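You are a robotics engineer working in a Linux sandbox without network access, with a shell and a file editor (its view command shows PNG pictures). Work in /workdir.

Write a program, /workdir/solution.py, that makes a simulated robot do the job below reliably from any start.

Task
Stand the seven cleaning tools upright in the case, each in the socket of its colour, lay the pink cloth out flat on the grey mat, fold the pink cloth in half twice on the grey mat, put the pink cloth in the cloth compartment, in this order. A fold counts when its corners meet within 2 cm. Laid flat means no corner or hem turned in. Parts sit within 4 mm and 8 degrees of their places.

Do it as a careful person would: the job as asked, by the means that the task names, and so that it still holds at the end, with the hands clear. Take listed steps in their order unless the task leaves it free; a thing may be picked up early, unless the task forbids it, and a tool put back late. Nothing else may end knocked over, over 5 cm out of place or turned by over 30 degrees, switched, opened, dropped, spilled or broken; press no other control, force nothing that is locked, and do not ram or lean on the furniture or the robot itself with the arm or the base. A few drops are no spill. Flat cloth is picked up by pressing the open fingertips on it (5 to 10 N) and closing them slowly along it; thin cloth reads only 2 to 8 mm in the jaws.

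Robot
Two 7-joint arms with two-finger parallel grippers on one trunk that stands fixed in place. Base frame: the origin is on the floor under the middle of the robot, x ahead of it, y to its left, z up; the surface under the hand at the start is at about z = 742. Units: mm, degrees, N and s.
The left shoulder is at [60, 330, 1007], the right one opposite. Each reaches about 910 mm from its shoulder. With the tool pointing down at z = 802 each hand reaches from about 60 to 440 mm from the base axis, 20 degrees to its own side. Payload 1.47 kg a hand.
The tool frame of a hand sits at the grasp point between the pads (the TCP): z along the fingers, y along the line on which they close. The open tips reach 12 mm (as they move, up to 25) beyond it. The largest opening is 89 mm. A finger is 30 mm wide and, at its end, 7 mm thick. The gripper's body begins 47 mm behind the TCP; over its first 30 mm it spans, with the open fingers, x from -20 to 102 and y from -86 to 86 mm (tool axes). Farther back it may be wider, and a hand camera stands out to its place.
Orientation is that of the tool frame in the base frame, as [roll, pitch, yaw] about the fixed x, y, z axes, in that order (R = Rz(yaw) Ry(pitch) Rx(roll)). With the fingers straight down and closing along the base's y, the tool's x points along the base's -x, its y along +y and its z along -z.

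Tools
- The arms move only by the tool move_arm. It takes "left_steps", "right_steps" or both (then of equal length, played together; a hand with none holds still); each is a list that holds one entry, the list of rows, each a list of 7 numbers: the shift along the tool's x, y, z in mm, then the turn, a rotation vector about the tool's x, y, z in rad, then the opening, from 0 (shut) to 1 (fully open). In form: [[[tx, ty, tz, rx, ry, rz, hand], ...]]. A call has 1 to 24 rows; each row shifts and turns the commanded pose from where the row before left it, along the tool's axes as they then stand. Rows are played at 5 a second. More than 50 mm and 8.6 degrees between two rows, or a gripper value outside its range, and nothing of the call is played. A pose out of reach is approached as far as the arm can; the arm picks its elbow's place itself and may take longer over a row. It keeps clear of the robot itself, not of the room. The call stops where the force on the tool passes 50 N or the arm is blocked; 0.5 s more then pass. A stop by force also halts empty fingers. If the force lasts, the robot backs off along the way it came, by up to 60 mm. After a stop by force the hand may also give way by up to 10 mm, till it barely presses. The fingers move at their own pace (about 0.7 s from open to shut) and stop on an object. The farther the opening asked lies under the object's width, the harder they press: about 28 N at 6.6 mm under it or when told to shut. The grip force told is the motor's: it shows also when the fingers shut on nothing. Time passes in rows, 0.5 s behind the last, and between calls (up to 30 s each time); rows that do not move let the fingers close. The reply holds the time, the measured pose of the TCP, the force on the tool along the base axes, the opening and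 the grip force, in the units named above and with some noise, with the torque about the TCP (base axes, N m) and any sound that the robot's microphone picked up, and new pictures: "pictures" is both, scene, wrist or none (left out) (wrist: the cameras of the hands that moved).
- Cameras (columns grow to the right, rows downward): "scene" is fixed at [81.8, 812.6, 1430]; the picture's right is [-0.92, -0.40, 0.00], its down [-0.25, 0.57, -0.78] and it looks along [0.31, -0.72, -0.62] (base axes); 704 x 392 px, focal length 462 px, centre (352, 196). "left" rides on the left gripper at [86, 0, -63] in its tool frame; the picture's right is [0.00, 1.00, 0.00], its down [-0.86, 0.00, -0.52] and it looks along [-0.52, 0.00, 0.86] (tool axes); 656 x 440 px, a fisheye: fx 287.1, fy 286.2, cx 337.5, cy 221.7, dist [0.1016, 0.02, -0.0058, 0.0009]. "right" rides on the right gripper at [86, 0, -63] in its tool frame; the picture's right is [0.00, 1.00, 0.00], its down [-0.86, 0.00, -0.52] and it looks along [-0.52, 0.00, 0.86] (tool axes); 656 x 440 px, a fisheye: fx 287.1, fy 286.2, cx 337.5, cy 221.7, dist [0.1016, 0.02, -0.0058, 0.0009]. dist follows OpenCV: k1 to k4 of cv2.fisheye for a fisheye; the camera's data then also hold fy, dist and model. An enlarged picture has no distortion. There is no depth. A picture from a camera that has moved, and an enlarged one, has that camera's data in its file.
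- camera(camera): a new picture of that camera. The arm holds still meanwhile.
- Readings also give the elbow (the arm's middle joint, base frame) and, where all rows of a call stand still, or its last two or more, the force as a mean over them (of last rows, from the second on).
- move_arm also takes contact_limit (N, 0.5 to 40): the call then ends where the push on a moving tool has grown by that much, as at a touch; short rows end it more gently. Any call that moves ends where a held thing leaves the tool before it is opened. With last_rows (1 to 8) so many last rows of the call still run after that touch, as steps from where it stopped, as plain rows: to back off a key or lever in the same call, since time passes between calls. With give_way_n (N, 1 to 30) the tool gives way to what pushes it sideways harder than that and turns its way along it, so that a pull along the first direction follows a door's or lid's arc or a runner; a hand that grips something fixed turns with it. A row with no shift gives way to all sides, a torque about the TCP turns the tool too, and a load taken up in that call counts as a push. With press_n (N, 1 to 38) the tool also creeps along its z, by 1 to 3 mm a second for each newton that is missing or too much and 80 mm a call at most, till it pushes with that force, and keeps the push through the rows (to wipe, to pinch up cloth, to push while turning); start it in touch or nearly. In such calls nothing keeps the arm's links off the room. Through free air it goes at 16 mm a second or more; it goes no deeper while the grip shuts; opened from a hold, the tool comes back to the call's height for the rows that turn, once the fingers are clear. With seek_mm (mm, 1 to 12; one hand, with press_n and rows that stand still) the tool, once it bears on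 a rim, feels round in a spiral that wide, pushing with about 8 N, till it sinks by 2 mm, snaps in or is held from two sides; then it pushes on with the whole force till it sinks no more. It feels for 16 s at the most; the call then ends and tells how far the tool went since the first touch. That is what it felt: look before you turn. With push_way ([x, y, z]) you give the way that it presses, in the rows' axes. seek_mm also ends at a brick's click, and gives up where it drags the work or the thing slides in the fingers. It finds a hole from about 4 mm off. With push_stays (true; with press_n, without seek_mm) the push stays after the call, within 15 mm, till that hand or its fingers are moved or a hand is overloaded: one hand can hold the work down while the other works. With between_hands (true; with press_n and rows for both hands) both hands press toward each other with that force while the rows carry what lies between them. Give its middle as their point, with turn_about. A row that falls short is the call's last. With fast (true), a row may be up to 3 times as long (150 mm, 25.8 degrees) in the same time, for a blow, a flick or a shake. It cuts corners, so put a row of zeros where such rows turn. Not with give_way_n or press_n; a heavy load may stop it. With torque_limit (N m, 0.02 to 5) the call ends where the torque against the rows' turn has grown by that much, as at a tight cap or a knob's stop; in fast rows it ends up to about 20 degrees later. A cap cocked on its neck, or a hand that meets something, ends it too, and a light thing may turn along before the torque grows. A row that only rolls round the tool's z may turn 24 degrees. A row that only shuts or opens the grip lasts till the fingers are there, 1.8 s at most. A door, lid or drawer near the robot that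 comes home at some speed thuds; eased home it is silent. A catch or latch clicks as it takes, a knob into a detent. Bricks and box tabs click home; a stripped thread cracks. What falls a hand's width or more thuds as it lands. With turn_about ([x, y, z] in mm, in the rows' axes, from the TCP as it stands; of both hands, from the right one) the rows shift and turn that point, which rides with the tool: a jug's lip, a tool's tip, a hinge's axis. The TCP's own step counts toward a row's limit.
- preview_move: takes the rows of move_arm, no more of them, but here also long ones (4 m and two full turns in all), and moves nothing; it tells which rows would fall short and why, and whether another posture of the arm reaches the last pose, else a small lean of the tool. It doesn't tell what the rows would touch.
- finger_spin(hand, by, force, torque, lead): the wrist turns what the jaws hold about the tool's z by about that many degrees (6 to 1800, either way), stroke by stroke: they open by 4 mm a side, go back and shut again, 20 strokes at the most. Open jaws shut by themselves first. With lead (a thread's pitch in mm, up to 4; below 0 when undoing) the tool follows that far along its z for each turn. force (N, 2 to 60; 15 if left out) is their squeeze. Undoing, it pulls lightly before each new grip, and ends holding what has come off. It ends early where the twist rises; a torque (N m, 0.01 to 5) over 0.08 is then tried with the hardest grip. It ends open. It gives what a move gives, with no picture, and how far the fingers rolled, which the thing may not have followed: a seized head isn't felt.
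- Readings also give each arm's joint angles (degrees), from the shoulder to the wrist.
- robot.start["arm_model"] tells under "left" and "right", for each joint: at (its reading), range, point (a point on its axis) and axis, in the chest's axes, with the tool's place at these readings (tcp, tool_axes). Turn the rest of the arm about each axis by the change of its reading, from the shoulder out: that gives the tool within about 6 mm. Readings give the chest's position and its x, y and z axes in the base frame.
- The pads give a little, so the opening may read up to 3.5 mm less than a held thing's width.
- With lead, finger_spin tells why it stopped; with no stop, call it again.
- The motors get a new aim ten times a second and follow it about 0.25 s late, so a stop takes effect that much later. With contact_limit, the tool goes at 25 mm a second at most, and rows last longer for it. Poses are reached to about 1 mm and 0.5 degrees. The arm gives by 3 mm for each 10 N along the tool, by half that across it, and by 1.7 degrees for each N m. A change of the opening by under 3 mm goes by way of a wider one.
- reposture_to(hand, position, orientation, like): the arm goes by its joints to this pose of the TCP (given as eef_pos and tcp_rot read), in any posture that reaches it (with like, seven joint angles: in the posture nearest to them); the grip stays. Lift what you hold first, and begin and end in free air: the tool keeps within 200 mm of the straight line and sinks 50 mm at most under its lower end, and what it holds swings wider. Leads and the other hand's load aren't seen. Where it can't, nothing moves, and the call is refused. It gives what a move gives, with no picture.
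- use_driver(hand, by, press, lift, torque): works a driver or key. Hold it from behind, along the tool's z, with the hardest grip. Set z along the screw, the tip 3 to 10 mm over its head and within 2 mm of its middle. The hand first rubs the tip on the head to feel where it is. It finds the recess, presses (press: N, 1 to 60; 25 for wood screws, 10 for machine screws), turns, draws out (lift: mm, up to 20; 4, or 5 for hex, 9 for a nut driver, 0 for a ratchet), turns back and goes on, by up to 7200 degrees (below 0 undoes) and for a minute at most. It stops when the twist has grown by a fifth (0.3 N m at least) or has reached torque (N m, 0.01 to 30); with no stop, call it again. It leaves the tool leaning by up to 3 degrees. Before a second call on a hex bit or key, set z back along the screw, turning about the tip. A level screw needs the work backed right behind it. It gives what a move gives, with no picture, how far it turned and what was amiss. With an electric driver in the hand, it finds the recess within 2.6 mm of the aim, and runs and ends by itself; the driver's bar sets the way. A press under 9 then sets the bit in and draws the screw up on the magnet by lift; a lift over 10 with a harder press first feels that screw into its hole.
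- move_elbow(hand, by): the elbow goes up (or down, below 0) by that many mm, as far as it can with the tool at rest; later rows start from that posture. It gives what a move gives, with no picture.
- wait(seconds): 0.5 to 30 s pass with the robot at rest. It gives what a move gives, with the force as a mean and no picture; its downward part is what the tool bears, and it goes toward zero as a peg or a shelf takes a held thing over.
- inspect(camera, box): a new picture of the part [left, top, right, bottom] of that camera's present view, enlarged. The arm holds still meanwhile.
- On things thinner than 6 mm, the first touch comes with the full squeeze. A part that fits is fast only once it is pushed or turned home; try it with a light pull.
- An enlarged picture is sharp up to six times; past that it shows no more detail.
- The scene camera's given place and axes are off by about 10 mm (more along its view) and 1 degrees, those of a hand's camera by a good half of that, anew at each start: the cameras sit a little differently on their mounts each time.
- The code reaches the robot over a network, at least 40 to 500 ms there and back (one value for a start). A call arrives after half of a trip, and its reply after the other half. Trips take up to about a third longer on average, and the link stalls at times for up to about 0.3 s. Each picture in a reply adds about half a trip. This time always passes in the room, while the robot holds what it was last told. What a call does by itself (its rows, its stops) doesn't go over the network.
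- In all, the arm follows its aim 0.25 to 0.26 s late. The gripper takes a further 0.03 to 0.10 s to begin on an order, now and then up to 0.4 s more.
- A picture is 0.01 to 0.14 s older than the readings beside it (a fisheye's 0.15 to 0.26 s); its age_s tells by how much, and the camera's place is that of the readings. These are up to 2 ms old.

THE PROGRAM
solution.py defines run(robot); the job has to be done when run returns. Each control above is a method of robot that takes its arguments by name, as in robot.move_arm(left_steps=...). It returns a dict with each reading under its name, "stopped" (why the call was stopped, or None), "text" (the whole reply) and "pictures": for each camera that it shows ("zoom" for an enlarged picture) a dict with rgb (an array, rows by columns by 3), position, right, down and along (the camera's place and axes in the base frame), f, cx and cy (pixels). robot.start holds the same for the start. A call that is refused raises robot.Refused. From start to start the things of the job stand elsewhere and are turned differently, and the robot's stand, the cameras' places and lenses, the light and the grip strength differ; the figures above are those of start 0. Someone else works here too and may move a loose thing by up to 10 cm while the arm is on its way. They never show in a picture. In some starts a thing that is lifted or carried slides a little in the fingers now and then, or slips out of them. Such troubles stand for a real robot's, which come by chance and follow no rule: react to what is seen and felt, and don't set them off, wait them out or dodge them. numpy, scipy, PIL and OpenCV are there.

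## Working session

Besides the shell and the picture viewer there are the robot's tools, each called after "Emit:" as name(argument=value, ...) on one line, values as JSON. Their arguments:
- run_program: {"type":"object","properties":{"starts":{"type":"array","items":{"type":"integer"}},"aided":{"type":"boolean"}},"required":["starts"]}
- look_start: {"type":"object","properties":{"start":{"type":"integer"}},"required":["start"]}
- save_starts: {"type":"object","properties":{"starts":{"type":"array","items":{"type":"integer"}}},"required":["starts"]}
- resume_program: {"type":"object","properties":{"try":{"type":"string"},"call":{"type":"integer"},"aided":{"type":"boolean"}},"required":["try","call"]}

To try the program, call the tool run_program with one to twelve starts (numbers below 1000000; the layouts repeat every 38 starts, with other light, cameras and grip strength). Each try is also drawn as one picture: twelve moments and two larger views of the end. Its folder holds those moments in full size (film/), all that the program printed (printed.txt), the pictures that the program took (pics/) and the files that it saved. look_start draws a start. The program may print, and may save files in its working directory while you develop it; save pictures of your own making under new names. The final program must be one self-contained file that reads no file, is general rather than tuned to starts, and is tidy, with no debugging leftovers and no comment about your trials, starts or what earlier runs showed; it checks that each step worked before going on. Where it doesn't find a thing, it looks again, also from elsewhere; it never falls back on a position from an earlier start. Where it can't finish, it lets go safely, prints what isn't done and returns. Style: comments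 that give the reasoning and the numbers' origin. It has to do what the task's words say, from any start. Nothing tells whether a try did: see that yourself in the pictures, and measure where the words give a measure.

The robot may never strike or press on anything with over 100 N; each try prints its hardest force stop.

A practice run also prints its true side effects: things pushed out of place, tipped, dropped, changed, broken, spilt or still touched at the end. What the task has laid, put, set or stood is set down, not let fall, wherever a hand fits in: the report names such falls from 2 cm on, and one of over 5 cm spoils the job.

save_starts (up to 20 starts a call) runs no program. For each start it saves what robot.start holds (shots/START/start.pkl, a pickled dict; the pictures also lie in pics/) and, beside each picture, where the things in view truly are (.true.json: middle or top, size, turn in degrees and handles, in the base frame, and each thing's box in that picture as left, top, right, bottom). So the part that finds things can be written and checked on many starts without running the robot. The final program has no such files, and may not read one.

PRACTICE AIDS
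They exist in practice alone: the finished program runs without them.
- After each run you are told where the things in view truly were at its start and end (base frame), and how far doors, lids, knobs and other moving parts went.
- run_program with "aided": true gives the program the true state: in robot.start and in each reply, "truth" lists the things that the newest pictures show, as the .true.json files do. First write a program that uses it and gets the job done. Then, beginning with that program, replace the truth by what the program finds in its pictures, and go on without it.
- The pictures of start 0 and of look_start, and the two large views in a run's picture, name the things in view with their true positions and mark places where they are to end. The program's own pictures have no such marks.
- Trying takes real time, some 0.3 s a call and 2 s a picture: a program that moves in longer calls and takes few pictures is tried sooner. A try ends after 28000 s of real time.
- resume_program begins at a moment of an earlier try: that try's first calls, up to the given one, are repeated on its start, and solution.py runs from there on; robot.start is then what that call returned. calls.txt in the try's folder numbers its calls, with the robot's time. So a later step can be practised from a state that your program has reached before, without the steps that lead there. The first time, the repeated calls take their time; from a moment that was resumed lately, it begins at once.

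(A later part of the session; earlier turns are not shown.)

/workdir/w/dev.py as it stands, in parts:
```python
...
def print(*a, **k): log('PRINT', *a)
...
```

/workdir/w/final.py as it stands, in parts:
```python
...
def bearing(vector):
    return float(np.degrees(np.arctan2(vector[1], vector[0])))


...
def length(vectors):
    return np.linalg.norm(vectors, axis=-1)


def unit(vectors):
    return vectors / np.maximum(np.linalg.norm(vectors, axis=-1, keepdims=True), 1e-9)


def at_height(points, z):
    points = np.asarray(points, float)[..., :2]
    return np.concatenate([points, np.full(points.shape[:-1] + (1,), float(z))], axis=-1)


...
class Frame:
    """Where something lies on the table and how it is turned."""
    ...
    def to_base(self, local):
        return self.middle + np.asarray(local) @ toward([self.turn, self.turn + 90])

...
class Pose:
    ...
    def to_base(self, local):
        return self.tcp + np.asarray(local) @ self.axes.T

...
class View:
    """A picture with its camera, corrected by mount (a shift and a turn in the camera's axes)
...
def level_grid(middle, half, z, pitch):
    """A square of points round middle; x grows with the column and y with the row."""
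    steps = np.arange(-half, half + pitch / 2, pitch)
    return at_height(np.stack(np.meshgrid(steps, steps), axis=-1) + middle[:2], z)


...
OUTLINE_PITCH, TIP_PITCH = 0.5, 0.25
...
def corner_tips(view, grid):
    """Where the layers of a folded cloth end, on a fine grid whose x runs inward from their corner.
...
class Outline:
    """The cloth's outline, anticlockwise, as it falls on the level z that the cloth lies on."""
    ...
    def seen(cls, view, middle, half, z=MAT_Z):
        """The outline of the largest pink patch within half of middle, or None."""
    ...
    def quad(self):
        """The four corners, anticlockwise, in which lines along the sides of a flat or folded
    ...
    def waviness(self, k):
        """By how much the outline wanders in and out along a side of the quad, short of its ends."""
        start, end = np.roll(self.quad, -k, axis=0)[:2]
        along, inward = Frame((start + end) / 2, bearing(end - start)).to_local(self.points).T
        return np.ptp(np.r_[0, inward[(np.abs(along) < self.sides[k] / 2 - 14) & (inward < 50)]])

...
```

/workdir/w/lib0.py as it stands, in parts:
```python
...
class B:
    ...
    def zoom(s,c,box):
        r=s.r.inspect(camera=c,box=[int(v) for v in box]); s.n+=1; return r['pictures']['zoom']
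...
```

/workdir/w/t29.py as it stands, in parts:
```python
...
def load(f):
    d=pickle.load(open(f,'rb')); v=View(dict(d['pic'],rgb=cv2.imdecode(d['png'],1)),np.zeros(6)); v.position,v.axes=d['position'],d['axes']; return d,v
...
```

Emit:
run_program(starts=[1003,1007,1011,1015,1019,1023,1027,1031,1035,1039])

```text
start 1003: the program ran to its end; ended at 3328 s after 1698 calls; force stops 0; side effects: kit cloth is still touched; picture: runs/105_start1003/film.png
truly, at the start (base frame, mm): black kit case middle [663.0, 305.0, 755.0], turned -24.0 degrees; blue screen spray middle [463.0, 62.0, 790.0], turned 124.0 degrees; red air duster middle [444.0, 204.0, 792.0], turned 50.0 degrees; purple dropper bottle middle [429.0, 130.0, 779.0], turned 107.0 degrees; yellow keyboard brush middle [419.0, 382.0, 783.0], turned -97.0 degrees; green gel pot middle [515.0, 500.0, 768.0], turned 93.0 degrees; orange swab tube middle [395.0, 328.0, 782.0], turned -145.0 degrees; teal lens pen middle [393.0, 226.0, 778.0], turned -5.0 degrees; pink cloth middle [533.0, -114.0, 762.0], its own corners [[458.0, -63.0, 758.0], [515.0, -107.0, 743.0], [490.0, -162.0, 751.0], [582.0, -20.0, 743.0]], 26% lying open; grey mat top [560.0, -105.0, 742.0], turned -90.0 degrees; cloth compartment top [713.0, 282.0, 746.0], turned -24.0 degrees
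truly, at the end (base frame, mm): black kit case middle [661.0, 302.0, 755.0], turned -23.0 degrees; blue screen spray middle [572.0, 408.0, 794.0], turned 167.0 degrees; red air duster middle [548.0, 350.0, 798.0], turned 155.0 degrees; purple dropper bottle middle [524.0, 294.0, 785.0], turned -163.0 degrees; yellow keyboard brush middle [626.0, 394.0, 789.0], turned -49.0 degrees; green gel pot middle [607.0, 352.0, 774.0], turned 75.0 degrees; orange swab tube middle [587.0, 305.0, 788.0], turned -91.0 degrees; teal lens pen middle [569.0, 266.0, 784.0], turned 14.0 degrees; pink cloth middle [460.0, -131.0, 748.0], its own corners [[399.0, 8.0, 743.0], [399.0, -267.0, 749.0], [401.0, -270.0, 749.0], [400.0, 1.0, 746.0]], 47% lying open; grey mat top [560.0, -105.0, 742.0], turned -90.0 degrees; cloth compartment top [711.0, 281.0, 746.0], turned -23.0 degrees
truly, parts that move: light switch rocker turns from -7 (shut) to 7 (open) degrees: 7 at the start, 7 to 7 on the way, 7 at the end
716 s: packet on the mat kept: False
1098 s: packet on the mat kept: True
1192 s: packet in the case kept: False
Setback: the cloth hangs bunched up
1894 s: packet on the mat kept: False
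2974 s: packet on the mat kept: False
CUT SHORT by the practice clock

start 1007: the program ran to its end; ended at 3640 s after 1784 calls; force stops 0; side effects: kit cloth is still touched; picture: runs/105_start1007/film.png
truly, at the start (base frame, mm): black kit case middle [659.0, 353.0, 755.0], turned 119.0 degrees; blue screen spray middle [372.0, 205.0, 788.0], turned -168.0 degrees; red air duster middle [423.0, 340.0, 792.0], turned 12.0 degrees; purple dropper bottle middle [349.0, 79.0, 781.0], turned -91.0 degrees; yellow keyboard brush middle [338.0, 393.0, 783.0], turned -73.0 degrees; green gel pot middle [418.0, 459.0, 768.0], turned -41.0 degrees; orange swab tube middle [345.0, 496.0, 782.0], turned 91.0 degrees; teal lens pen middle [425.0, 163.0, 750.0], turned 179.0 degrees; pink cloth middle [496.0, -84.0, 762.0], its own corners [[428.0, -37.0, 759.0], [480.0, -79.0, 743.0], [452.0, -138.0, 744.0], [548.0, 4.0, 743.0]], 26% lying open; grey mat top [510.0, -55.0, 742.0], turned -90.0 degrees; cloth compartment top [633.0, 401.0, 746.0], turned 119.0 degrees; light switch rocker middle [836.0, -230.0, 1143.0], turned to 7.0 degrees (shut -7.0, open 7.0)
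truly, at the end (base frame, mm): black kit case middle [659.0, 353.0, 755.0], turned 119.0 degrees; blue screen spray middle [665.0, 215.0, 794.0], turned -157.0 degrees; red air duster middle [719.0, 245.0, 798.0], turned 59.0 degrees; purple dropper bottle middle [773.0, 275.0, 785.0], turned -145.0 degrees; yellow keyboard brush middle [633.0, 260.0, 789.0], turned -58.0 degrees; green gel pot middle [672.0, 282.0, 774.0], turned -65.0 degrees; orange swab tube middle [715.0, 305.0, 788.0], turned 87.0 degrees; teal lens pen middle [754.0, 325.0, 784.0], turned -167.0 degrees; pink cloth middle [571.0, -132.0, 791.0], its own corners [[469.0, -26.0, 757.0], [522.0, -82.0, 768.0], [629.0, -252.0, 881.0], [567.0, -142.0, 751.0]], 26% lying open; grey mat top [510.0, -55.0, 742.0], turned -90.0 degrees; cloth compartment top [633.0, 401.0, 746.0], turned 119.0 degrees; light switch rocker middle [836.0, -230.0, 1143.0], turned to 7.0 degrees (shut -7.0, open 7.0)
truly, parts that move: light switch rocker turns from -7 (shut) to 7 (open) degrees: 7 at the start, 7 to 7 on the way, 7 at the end
834 s: packet on the mat kept: True
937 s: packet in the case kept: False
Setback: the cloth hangs bunched up
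1410 s: packet on the mat kept: True
1525 s: packet in the case kept: False
Setback: the right wrist can't turn that far
2382 s: packet on the mat kept: False
3157 s: packet on the mat kept: True
3264 s: packet in the case kept: False
Setback: the cloth hangs bunched up
CUT SHORT by the practice clock

start 1011: the program ran to its end; ended at 1649 s after 853 calls; force stops 0; side effects: none; picture: runs/105_start1011/film.png
truly, at the start (base frame, mm): black kit case middle [567.0, 224.0, 755.0], turned -90.0 degrees; blue screen spray middle [357.0, 141.0, 788.0], turned -120.0 degrees; red air duster middle [545.0, 463.0, 792.0], turned -51.0 degrees; purple dropper bottle middle [376.0, -103.0, 781.0], turned -155.0 degrees; yellow keyboard brush middle [342.0, 218.0, 783.0], turned -89.0 degrees; green gel pot middle [378.0, 394.0, 768.0], turned 89.0 degrees; orange swab tube middle [359.0, 77.0, 782.0], turned 168.0 degrees; teal lens pen middle [428.0, 157.0, 778.0], turned 179.0 degrees; pink cloth middle [540.0, -142.0, 762.0], its own corners [[475.0, -80.0, 759.0], [529.0, -133.0, 745.0], [491.0, -191.0, 750.0], [600.0, -62.0, 743.0]], 25% lying open; grey mat top [510.0, -155.0, 742.0], turned -90.0 degrees; cloth compartment top [567.0, 169.0, 746.0], turned -90.0 degrees; light switch rocker middle [836.0, -330.0, 1143.0], turned to 7.0 degrees (shut -7.0, open 7.0)
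truly, at the end (base frame, mm): black kit case middle [563.0, 224.0, 755.0], turned -89.0 degrees; blue screen spray middle [625.0, 347.0, 794.0], turned -128.0 degrees; red air duster middle [563.0, 346.0, 798.0], turned -44.0 degrees; purple dropper bottle middle [500.0, 346.0, 785.0], turned 41.0 degrees; yellow keyboard brush middle [631.0, 293.0, 789.0], turned -71.0 degrees; green gel pot middle [586.0, 292.0, 774.0], turned 78.0 degrees; orange swab tube middle [537.0, 294.0, 788.0], turned -155.0 degrees; teal lens pen middle [494.0, 292.0, 784.0], turned -120.0 degrees; pink cloth middle [568.0, 171.0, 754.0], its own corners [[640.0, 231.0, 750.0], [632.0, 231.0, 756.0], [628.0, 233.0, 755.0], [636.0, 229.0, 748.0]], 23% lying open; grey mat top [510.0, -155.0, 742.0], turned -90.0 degrees; cloth compartment top [564.0, 169.0, 746.0], turned -89.0 degrees; teal t-shirt middle [338.0, 836.0, 784.0], its own corners (two of the hem, then the upper outer ends) [[245.0, 828.0, 744.0], [349.0, 855.0, 742.0], [258.0, 708.0, 752.0], [270.0, 896.0, 741.0]], the middle of its top edge [449.0, 804.0, 744.0], 12% lying open
truly, parts that move: light switch rocker turns from -7 (shut) to 7 (open) degrees: 7 at the start, 7 to 7 on the way, 7 at the end
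Setback: stopped in row 13 (left hand): the held thing left the tool; the commanded pose is now the measured one
812 s: packet on the mat kept: True
918 s: packet in the case kept: False
Setback: the cloth is no longer where it was
1509 s: packet on the mat kept: True
1618 s: packet in the case kept: True
The kit is packed.

start 1015: the program ran to its end; ended at 800 s after 476 calls; force stops 0; side effects: none; picture: runs/105_start1015/film.png
truly, at the start (base frame, mm): black kit case middle [733.0, 371.0, 755.0], turned 97.0 degrees; blue screen spray middle [535.0, 479.0, 788.0], turned 108.0 degrees; red air duster middle [572.0, 226.0, 792.0], turned -95.0 degrees; purple dropper bottle middle [571.0, 315.0, 779.0], turned -171.0 degrees; yellow keyboard brush middle [520.0, 380.0, 783.0], turned -73.0 degrees; green gel pot middle [505.0, 314.0, 768.0], turned 175.0 degrees; orange swab tube middle [476.0, 245.0, 782.0], turned 89.0 degrees; teal lens pen middle [514.0, 164.0, 778.0], turned -9.0 degrees; pink cloth middle [589.0, -170.0, 765.0], its own corners [[535.0, -95.0, 760.0], [574.0, -154.0, 743.0], [561.0, -210.0, 744.0], [644.0, -94.0, 743.0]], 26% lying open; grey mat top [610.0, -105.0, 742.0], turned -90.0 degrees; cloth compartment top [726.0, 426.0, 746.0], turned 97.0 degrees
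truly, at the end (base frame, mm): black kit case middle [733.0, 371.0, 755.0], turned 97.0 degrees; blue screen spray middle [685.0, 242.0, 794.0], turned 56.0 degrees; red air duster middle [749.0, 250.0, 798.0], turned -48.0 degrees; purple dropper bottle middle [810.0, 257.0, 785.0], turned -148.0 degrees; yellow keyboard brush middle [674.0, 294.0, 789.0], turned -75.0 degrees; green gel pot middle [717.0, 299.0, 774.0], turned 153.0 degrees; orange swab tube middle [766.0, 305.0, 788.0], turned 99.0 degrees; teal lens pen middle [811.0, 311.0, 784.0], turned -11.0 degrees; pink cloth middle [725.0, 433.0, 750.0], its own corners [[782.0, 499.0, 756.0], [791.0, 501.0, 747.0], [790.0, 499.0, 751.0], [786.0, 498.0, 753.0]], 24% lying open; grey mat top [610.0, -105.0, 742.0], turned -90.0 degrees; cloth compartment top [726.0, 426.0, 746.0], turned 97.0 degrees
truly, parts that move: light switch rocker turns from -7 (shut) to 7 (open) degrees: 7 at the start, 7 to 7 on the way, 7 at the end
671 s: packet on the mat kept: True
774 s: packet in the case kept: True
The kit is packed.

start 1019: the program ran to its end; ended at 2315 s after 1245 calls; force stops 0; side effects: none; picture: runs/105_start1019/film.png
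truly, at the start (base frame, mm): black kit case middle [666.0, 407.0, 755.0], turned 91.0 degrees; blue screen spray middle [481.0, 113.0, 788.0], turned 160.0 degrees; red air duster middle [623.0, 116.0, 792.0], turned 34.0 degrees; purple dropper bottle middle [457.0, 191.0, 779.0], turned 56.0 degrees; yellow keyboard brush middle [541.0, 300.0, 783.0], turned -102.0 degrees; green gel pot middle [444.0, 426.0, 768.0], turned -32.0 degrees; orange swab tube middle [593.0, 55.0, 782.0], turned 61.0 degrees; teal lens pen middle [551.0, 197.0, 778.0], turned -162.0 degrees; pink cloth middle [607.0, -154.0, 761.0], its own corners [[545.0, -87.0, 754.0], [594.0, -149.0, 745.0], [569.0, -200.0, 751.0], [653.0, -80.0, 743.0]], 26% lying open; grey mat top [610.0, -155.0, 742.0], turned -90.0 degrees; cloth compartment top [665.0, 462.0, 746.0], turned 91.0 degrees
truly, at the end (base frame, mm): black kit case middle [664.0, 403.0, 755.0], turned 90.0 degrees; blue screen spray middle [602.0, 281.0, 794.0], turned 147.0 degrees; red air duster middle [665.0, 281.0, 798.0], turned 80.0 degrees; purple dropper bottle middle [728.0, 283.0, 785.0], turned 71.0 degrees; yellow keyboard brush middle [596.0, 335.0, 789.0], turned -99.0 degrees; green gel pot middle [641.0, 335.0, 774.0], turned -46.0 degrees; orange swab tube middle [690.0, 336.0, 788.0], turned 123.0 degrees; teal lens pen middle [734.0, 335.0, 784.0], turned -103.0 degrees; pink cloth middle [655.0, 457.0, 755.0], its own corners [[717.0, 388.0, 747.0], [715.0, 398.0, 757.0], [719.0, 401.0, 754.0], [714.0, 403.0, 762.0]], 24% lying open; grey mat top [610.0, -155.0, 742.0], turned -90.0 degrees; cloth compartment top [664.0, 458.0, 746.0], turned 90.0 degrees; teal t-shirt middle [438.0, 836.0, 784.0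], its own corners (two of the hem, then the upper outer ends) [[345.0, 828.0, 744.0], [449.0, 855.0, 742.0], [358.0, 708.0, 752.0], [370.0, 896.0, 741.0]], the middle of its top edge [549.0, 804.0, 744.0], 12% lying open
truly, parts that move: light switch rocker turns from -7 (shut) to 7 (open) degrees: 7 at the start, 7 to 7 on the way, 7 at the end
700 s: packet on the mat kept: False
1028 s: packet on the mat kept: False
Setback: the cloth hangs bunched up
1735 s: packet on the mat kept: False
2191 s: packet on the mat kept: True
2291 s: packet in the case kept: True
The kit is packed.

start 1023: the program ran to its end; ended at 828 s after 495 calls; force stops 0; side effects: none; picture: runs/105_start1023/film.png
truly, at the start (base frame, mm): black kit case middle [667.0, 300.0, 755.0], turned 176.0 degrees; blue screen spray middle [450.0, 218.0, 788.0], turned 147.0 degrees; red air duster middle [452.0, 512.0, 792.0], turned -64.0 degrees; purple dropper bottle middle [440.0, 90.0, 781.0], turned -31.0 degrees; yellow keyboard brush middle [433.0, 290.0, 783.0], turned -84.0 degrees; green gel pot middle [494.0, 447.0, 768.0], turned -127.0 degrees; orange swab tube middle [457.0, 363.0, 782.0], turned 8.0 degrees; teal lens pen middle [533.0, 513.0, 778.0], turned -167.0 degrees; pink cloth middle [587.0, -34.0, 762.0], its own corners [[530.0, 34.0, 755.0], [574.0, -21.0, 743.0], [547.0, -83.0, 753.0], [639.0, 43.0, 743.0]], 26% lying open; grey mat top [560.0, -55.0, 742.0], turned -90.0 degrees; cloth compartment top [612.0, 304.0, 746.0], turned 176.0 degrees
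truly, at the end (base frame, mm): black kit case middle [667.0, 300.0, 755.0], turned 176.0 degrees; blue screen spray middle [785.0, 229.0, 794.0], turned 154.0 degrees; red air duster middle [788.0, 292.0, 798.0], turned -99.0 degrees; purple dropper bottle middle [793.0, 353.0, 785.0], turned -10.0 degrees; yellow keyboard brush middle [732.0, 225.0, 789.0], turned -135.0 degrees; green gel pot middle [735.0, 272.0, 774.0], turned -130.0 degrees; orange swab tube middle [737.0, 322.0, 788.0], turned 73.0 degrees; teal lens pen middle [742.0, 364.0, 784.0], turned 174.0 degrees; pink cloth middle [613.0, 309.0, 751.0], its own corners [[684.0, 363.0, 753.0], [689.0, 360.0, 747.0], [690.0, 356.0, 748.0], [688.0, 363.0, 751.0]], 26% lying open; grey mat top [560.0, -55.0, 742.0], turned -90.0 degrees; cloth compartment top [612.0, 304.0, 746.0], turned 176.0 degrees
truly, parts that move: light switch rocker turns from -7 (shut) to 7 (open) degrees: 7 at the start, 7 to 7 on the way, 7 at the end
701 s: packet on the mat kept: True
801 s: packet in the case kept: True
The kit is packed.

start 1027: the program ran to its end; ended at 1707 s after 829 calls; force stops 0; side effects: none; picture: runs/105_start1027/film.png
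truly, at the start (base frame, mm): black kit case middle [655.0, 244.0, 755.0], turned -17.0 degrees; blue screen spray middle [418.0, 184.0, 788.0], turned -10.0 degrees; red air duster middle [422.0, 253.0, 792.0], turned 133.0 degrees; purple dropper bottle middle [390.0, 127.0, 779.0], turned -93.0 degrees; yellow keyboard brush middle [484.0, 425.0, 783.0], turned -102.0 degrees; green gel pot middle [545.0, 433.0, 768.0], turned 121.0 degrees; orange swab tube middle [403.0, 461.0, 782.0], turned -68.0 degrees; teal lens pen middle [372.0, 388.0, 778.0], turned 64.0 degrees; pink cloth middle [525.0, -115.0, 762.0], its own corners [[452.0, -50.0, 761.0], [508.0, -105.0, 743.0], [482.0, -160.0, 745.0], [592.0, -44.0, 743.0]], 28% lying open; grey mat top [560.0, -105.0, 742.0], turned -90.0 degrees; cloth compartment top [707.0, 228.0, 746.0], turned -17.0 degrees
truly, at the end (base frame, mm): black kit case middle [655.0, 244.0, 755.0], turned -17.0 degrees; blue screen spray middle [556.0, 339.0, 794.0], turned 27.0 degrees; red air duster middle [539.0, 280.0, 798.0], turned 63.0 degrees; purple dropper bottle middle [520.0, 220.0, 785.0], turned -25.0 degrees; yellow keyboard brush middle [610.0, 330.0, 789.0], turned -41.0 degrees; green gel pot middle [596.0, 286.0, 774.0], turned 104.0 degrees; orange swab tube middle [581.0, 241.0, 788.0], turned -20.0 degrees; teal lens pen middle [568.0, 198.0, 784.0], turned 39.0 degrees; pink cloth middle [707.0, 225.0, 751.0], its own corners [[749.0, 146.0, 759.0], [740.0, 165.0, 752.0], [752.0, 153.0, 754.0], [755.0, 145.0, 747.0]], 24% lying open; grey mat top [560.0, -105.0, 742.0], turned -90.0 degrees; cloth compartment top [707.0, 228.0, 746.0], turned -17.0 degrees
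truly, parts that move: light switch rocker turns from -7 (shut) to 7 (open) degrees: 7 at the start, 7 to 7 on the way, 7 at the end
982 s: packet on the mat kept: True
1089 s: packet in the case kept: False
Setback: the cloth hangs bunched up
1550 s: packet on the mat kept: True
1672 s: packet in the case kept: True
The kit is packed.

start 1031: the program ran to its end; ended at 2047 s after 1170 calls; force stops 0; side effects: none; picture: runs/105_start1031/film.png
truly, at the start (base frame, mm): black kit case middle [719.0, 250.0, 755.0], turned 79.0 degrees; blue screen spray middle [391.0, -15.0, 790.0], turned 78.0 degrees; red air duster middle [469.0, 352.0, 792.0], turned 9.0 degrees; purple dropper bottle middle [466.0, 104.0, 779.0], turned 108.0 degrees; yellow keyboard brush middle [528.0, 201.0, 783.0], turned -69.0 degrees; green gel pot middle [456.0, 187.0, 768.0], turned -11.0 degrees; orange swab tube middle [517.0, 92.0, 782.0], turned -8.0 degrees; teal lens pen middle [386.0, 180.0, 778.0], turned 68.0 degrees; pink cloth middle [586.0, -175.0, 761.0], its own corners [[544.0, -101.0, 759.0], [581.0, -163.0, 743.0], [524.0, -189.0, 769.0], [678.0, -117.0, 743.0]], 27% lying open; grey mat top [560.0, -155.0, 742.0], turned -90.0 degrees; cloth compartment top [729.0, 304.0, 746.0], turned 79.0 degrees
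truly, at the end (base frame, mm): black kit case middle [719.0, 250.0, 755.0], turned 79.0 degrees; blue screen spray middle [636.0, 140.0, 794.0], turned 71.0 degrees; red air duster middle [696.0, 130.0, 798.0], turned 17.0 degrees; purple dropper bottle middle [758.0, 119.0, 785.0], turned 120.0 degrees; yellow keyboard brush middle [639.0, 195.0, 789.0], turned -67.0 degrees; green gel pot middle [684.0, 186.0, 774.0], turned -5.0 degrees; orange swab tube middle [732.0, 177.0, 788.0], turned 7.0 degrees; teal lens pen middle [773.0, 170.0, 784.0], turned 75.0 degrees; pink cloth middle [729.0, 299.0, 751.0], its own corners [[787.0, 225.0, 751.0], [786.0, 235.0, 756.0], [787.0, 228.0, 752.0], [775.0, 243.0, 749.0]], 25% lying open; grey mat top [560.0, -155.0, 742.0], turned -90.0 degrees; cloth compartment top [729.0, 304.0, 746.0], turned 79.0 degrees; teal t-shirt middle [388.0, 836.0, 784.0], its own corners (two of the hem, then the upper outer ends) [[295.0, 828.0, 744.0], [399.0, 855.0, 742.0], [308.0, 708.0, 752.0], [320.0, 896.0, 741.0]], the middle of its top edge [499.0, 804.0, 744.0], 12% lying open
truly, parts that move: light switch rocker turns from -7 (shut) to 7 (open) degrees: 7 at the start, 7 to 7 on the way, 7 at the end
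589 s: packet on the mat kept: True
696 s: packet in the case kept: False
1053 s: packet on the mat kept: False
1928 s: packet on the mat kept: True
2022 s: packet in the case kept: True
The kit is packed.

start 1035: the program ran to its end; ended at 2176 s after 1106 calls; force stops 0; side effects: none; picture: runs/105_start1035/film.png
truly, at the start (base frame, mm): black kit case middle [580.0, 220.0, 755.0], turned -74.0 degrees; blue screen spray middle [399.0, 236.0, 788.0], turned -19.0 degrees; red air duster middle [460.0, 444.0, 792.0], turned 116.0 degrees; purple dropper bottle middle [333.0, 117.0, 779.0], turned -136.0 degrees; yellow keyboard brush middle [421.0, 291.0, 783.0], turned -114.0 degrees; green gel pot middle [369.0, 367.0, 768.0], turned 124.0 degrees; orange swab tube middle [402.0, 175.0, 782.0], turned 165.0 degrees; teal lens pen middle [400.0, 84.0, 778.0], turned 121.0 degrees; pink cloth middle [501.0, -100.0, 762.0], its own corners [[445.0, -28.0, 758.0], [492.0, -92.0, 743.0], [451.0, -143.0, 754.0], [560.0, -18.0, 743.0]], 26% lying open; grey mat top [510.0, -155.0, 742.0], turned -90.0 degrees; cloth compartment top [595.0, 167.0, 746.0], turned -74.0 degrees
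truly, at the end (base frame, mm): black kit case middle [580.0, 220.0, 755.0], turned -74.0 degrees; blue screen spray middle [607.0, 354.0, 794.0], turned -14.0 degrees; red air duster middle [548.0, 338.0, 798.0], turned 135.0 degrees; purple dropper bottle middle [488.0, 321.0, 785.0], turned -98.0 degrees; yellow keyboard brush middle [629.0, 305.0, 789.0], turned -131.0 degrees; green gel pot middle [584.0, 293.0, 774.0], turned 113.0 degrees; orange swab tube middle [536.0, 280.0, 788.0], turned -173.0 degrees; teal lens pen middle [495.0, 269.0, 784.0], turned 121.0 degrees; pink cloth middle [598.0, 165.0, 752.0], its own corners [[639.0, 247.0, 751.0], [638.0, 241.0, 754.0], [646.0, 246.0, 751.0], [631.0, 226.0, 749.0]], 25% lying open; grey mat top [510.0, -155.0, 742.0], turned -90.0 degrees; cloth compartment top [595.0, 167.0, 746.0], turned -74.0 degrees; teal t-shirt middle [338.0, 836.0, 784.0], its own corners (two of the hem, then the upper outer ends) [[245.0, 828.0, 744.0], [349.0, 855.0, 742.0], [258.0, 708.0, 752.0], [270.0, 896.0, 741.0]], the middle of its top edge [449.0, 804.0, 744.0], 12% lying open
truly, parts that move: light switch rocker turns from -7 (shut) to 7 (open) degrees: 7 at the start, 7 to 7 on the way, 7 at the end
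Setback: the cloth did not come open
2029 s: packet on the mat kept: True
2145 s: packet in the case kept: True
The kit is packed.

start 1039: the program ran to its end; ended at 874 s after 475 calls; force stops 0; side effects: none; picture: runs/105_start1039/film.png
truly, at the start (base frame, mm): black kit case middle [453.0, 232.0, 755.0], turned 76.0 degrees; blue screen spray middle [208.0, 323.0, 788.0], turned -143.0 degrees; red air duster middle [268.0, 383.0, 792.0], turned 92.0 degrees; purple dropper bottle middle [267.0, -41.0, 781.0], turned 11.0 degrees; yellow keyboard brush middle [278.0, 230.0, 783.0], turned -114.0 degrees; green gel pot middle [246.0, 460.0, 768.0], turned -11.0 degrees; orange swab tube middle [226.0, 146.0, 782.0], turned 165.0 degrees; teal lens pen middle [368.0, 444.0, 778.0], turned -131.0 degrees; pink cloth middle [458.0, -181.0, 762.0], its own corners [[370.0, -141.0, 752.0], [430.0, -186.0, 743.0], [493.0, -313.0, 749.0], [516.0, -101.0, 743.0]], 32% lying open; grey mat top [410.0, -155.0, 742.0], turned -90.0 degrees; cloth compartment top [466.0, 285.0, 746.0], turned 76.0 degrees; light switch rocker middle [736.0, -330.0, 1143.0], turned to 7.0 degrees (shut -7.0, open 7.0)
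truly, at the end (base frame, mm): black kit case middle [454.0, 230.0, 755.0], turned 76.0 degrees; blue screen spray middle [364.0, 126.0, 794.0], turned -162.0 degrees; red air duster middle [425.0, 112.0, 798.0], turned 33.0 degrees; purple dropper bottle middle [484.0, 96.0, 785.0], turned 44.0 degrees; yellow keyboard brush middle [369.0, 181.0, 789.0], turned 167.0 degrees; green gel pot middle [414.0, 169.0, 774.0], turned -78.0 degrees; orange swab tube middle [462.0, 158.0, 788.0], turned 94.0 degrees; teal lens pen middle [504.0, 147.0, 784.0], turned 142.0 degrees; pink cloth middle [485.0, 291.0, 755.0], its own corners [[516.0, 215.0, 751.0], [518.0, 219.0, 752.0], [517.0, 220.0, 760.0], [516.0, 219.0, 750.0]], 21% lying open; grey mat top [410.0, -155.0, 742.0], turned -90.0 degrees; cloth compartment top [467.0, 284.0, 746.0], turned 76.0 degrees; teal t-shirt middle [238.0, 836.0, 784.0], its own corners (two of the hem, then the upper outer ends) [[145.0, 828.0, 744.0], [249.0, 855.0, 742.0], [158.0, 708.0, 752.0], [170.0, 896.0, 741.0]], the middle of its top edge [349.0, 804.0, 744.0], 12% lying open
truly, parts that move: light switch rocker turns from -7 (shut) to 7 (open) degrees: 7 at the start, 7 to 7 on the way, 7 at the end
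733 s: packet on the mat kept: True
843 s: packet in the case kept: True
The kit is packed.
```

```bash
cd /workdir && cp w/final.py solution.py; for d in runs/105*; do echo "== $d"; uniq -c $d/printed.txt | sed 's/^ *1 //; s/Setback: //; s/the cloth //; s/packet //' | cut -c1-70 | tail -30 | tr '\n' '|'; echo; done
```

```text
== runs/105_start1003
716 s: on the mat kept: False|1098 s: on the mat kept: True|1192 s: in the case kept: False|hangs bunched up|1894 s: on the mat kept: False|2974 s: on the mat kept: False|CUT SHORT by the practice clock|
== runs/105_start1007
834 s: on the mat kept: True|937 s: in the case kept: False|hangs bunched up|1410 s: on the mat kept: True|1525 s: in the case kept: False|the right wrist can't turn that far|2382 s: on the mat kept: False|3157 s: on the mat kept: True|3264 s: in the case kept: False|hangs bunched up|CUT SHORT by the practice clock|
== runs/105_start1011
stopped in row 13 (left hand): the held thing left the tool; the comma|812 s: on the mat kept: True|918 s: in the case kept: False|is no longer where it was|1509 s: on the mat kept: True|1618 s: in the case kept: True|The kit is packed.|
== runs/105_start1015
671 s: on the mat kept: True|774 s: in the case kept: True|The kit is packed.|
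== runs/105_start1019
700 s: on the mat kept: False|1028 s: on the mat kept: False|hangs bunched up|1735 s: on the mat kept: False|2191 s: on the mat kept: True|2291 s: in the case kept: True|The kit is packed.|
== runs/105_start1023
701 s: on the mat kept: True|801 s: in the case kept: True|The kit is packed.|
== runs/105_start1027
982 s: on the mat kept: True|1089 s: in the case kept: False|hangs bunched up|1550 s: on the mat kept: True|1672 s: in the case kept: True|The kit is packed.|
== runs/105_start1031
589 s: on the mat kept: True|696 s: in the case kept: False|1053 s: on the mat kept: False|1928 s: on the mat kept: True|2022 s: in the case kept: True|The kit is packed.|
== runs/105_start1035
did not come open|2029 s: on the mat kept: True|2145 s: in the case kept: True|The kit is packed.|
== runs/105_start1039
733 s: on the mat kept: True|843 s: in the case kept: True|The kit is packed.|
```

```bash
cd /workdir && cat > w/t46.py <<'EOF'
import glob,json
exec(open('/workdir/w/final.py').read())
T={1011:[[640,231,750],[632,231,756],[628,233,755],[636,229,748]],1015:[[782,499,756],[791,501,747],[790,499,751],[786,498,753]],1019:[[717,388,747],[715,398,757],[719,401,754],[714,403,762]],1023:[[684,363,753],[689,360,747],[690,356,748],[688,363,751]],1027:[[749,146,759],[740,165,752],[752,153,754],[755,145,747]],1031:[[787,225,751],[786,235,756],[787,228,752],[775,243,749]],1035:[[639,247,751],[638,241,754],[646,246,751],[631,226,749]],1039:[[516,215,751],[518,219,752],[517,220,760],[516,219,750]]}
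for s,C in T.items():
    C=np.array(C,float); F=sorted(glob.glob(f'/workdir/runs/105_start{s}/pics/*zoom.json'),key=lambda f:int(f.split('/')[-1].split('_')[0]))[-6:]; c=None; out=[]
    for f in F:
        j={k:(np.array(v) if isinstance(v,list) else v) for k,v in json.load(open(f)).items()}
        if j['position'][2]>1300: continue
        j['rgb']=cv2.imread(f[:-4]+'png')[...,::-1]; v=View(j,np.zeros(6))
        if c is None:
            o=Outline.seen(v,C.mean(0)[:2],220,752)
            if o is None or o.share<.17: continue
            k=np.argmin(length(o.quad-C.mean(0)[:2])); c=Frame(o.quad[k],bearing(o.quad.mean(0)-o.quad[k])); out+=['w%.1f/%.1f'%(o.waviness(k),o.waviness((k-1)%4))]
        elif f!=F[-1]:
            g=at_height(c.to_base(level_grid(np.array([20,0]),50,0,TIP_PITCH)[...,:2]),752)
            out+=['%.1f'%pdist(np.cross(corner_tips(v,g),unit(v.position-at_height(c.middle,752)))).max(initial=0)]
    print(s,'true %.1f'%pdist(C).max(),*out,flush=True)
EOF
timeout 35 python3 w/t46.py; cmp solution.py w/final.py && grep -c -E "TRUTH|pickle|open\(|time\.time" solution.py
```

```text
1011 true 13.2 w2.4/5.5 13.3 14.9
1015 true 12.9 w0.9/1.6 11.2 12.3 12.1
1019 true 21.4 w3.9/21.4 19.8 19.2
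1023 true 10.5 w1.7/2.6 8.8 8.3 47.1
1027 true 25.5 w1.6/2.1 10.3 10.8 13.7
1031 true 21.7 w2.5/3.9 13.8
1035 true 25.1 w3.6/3.5 10.8 12.1 12.5
1039 true 10.3 w2.2/11.7 10.6 14.4
0
```

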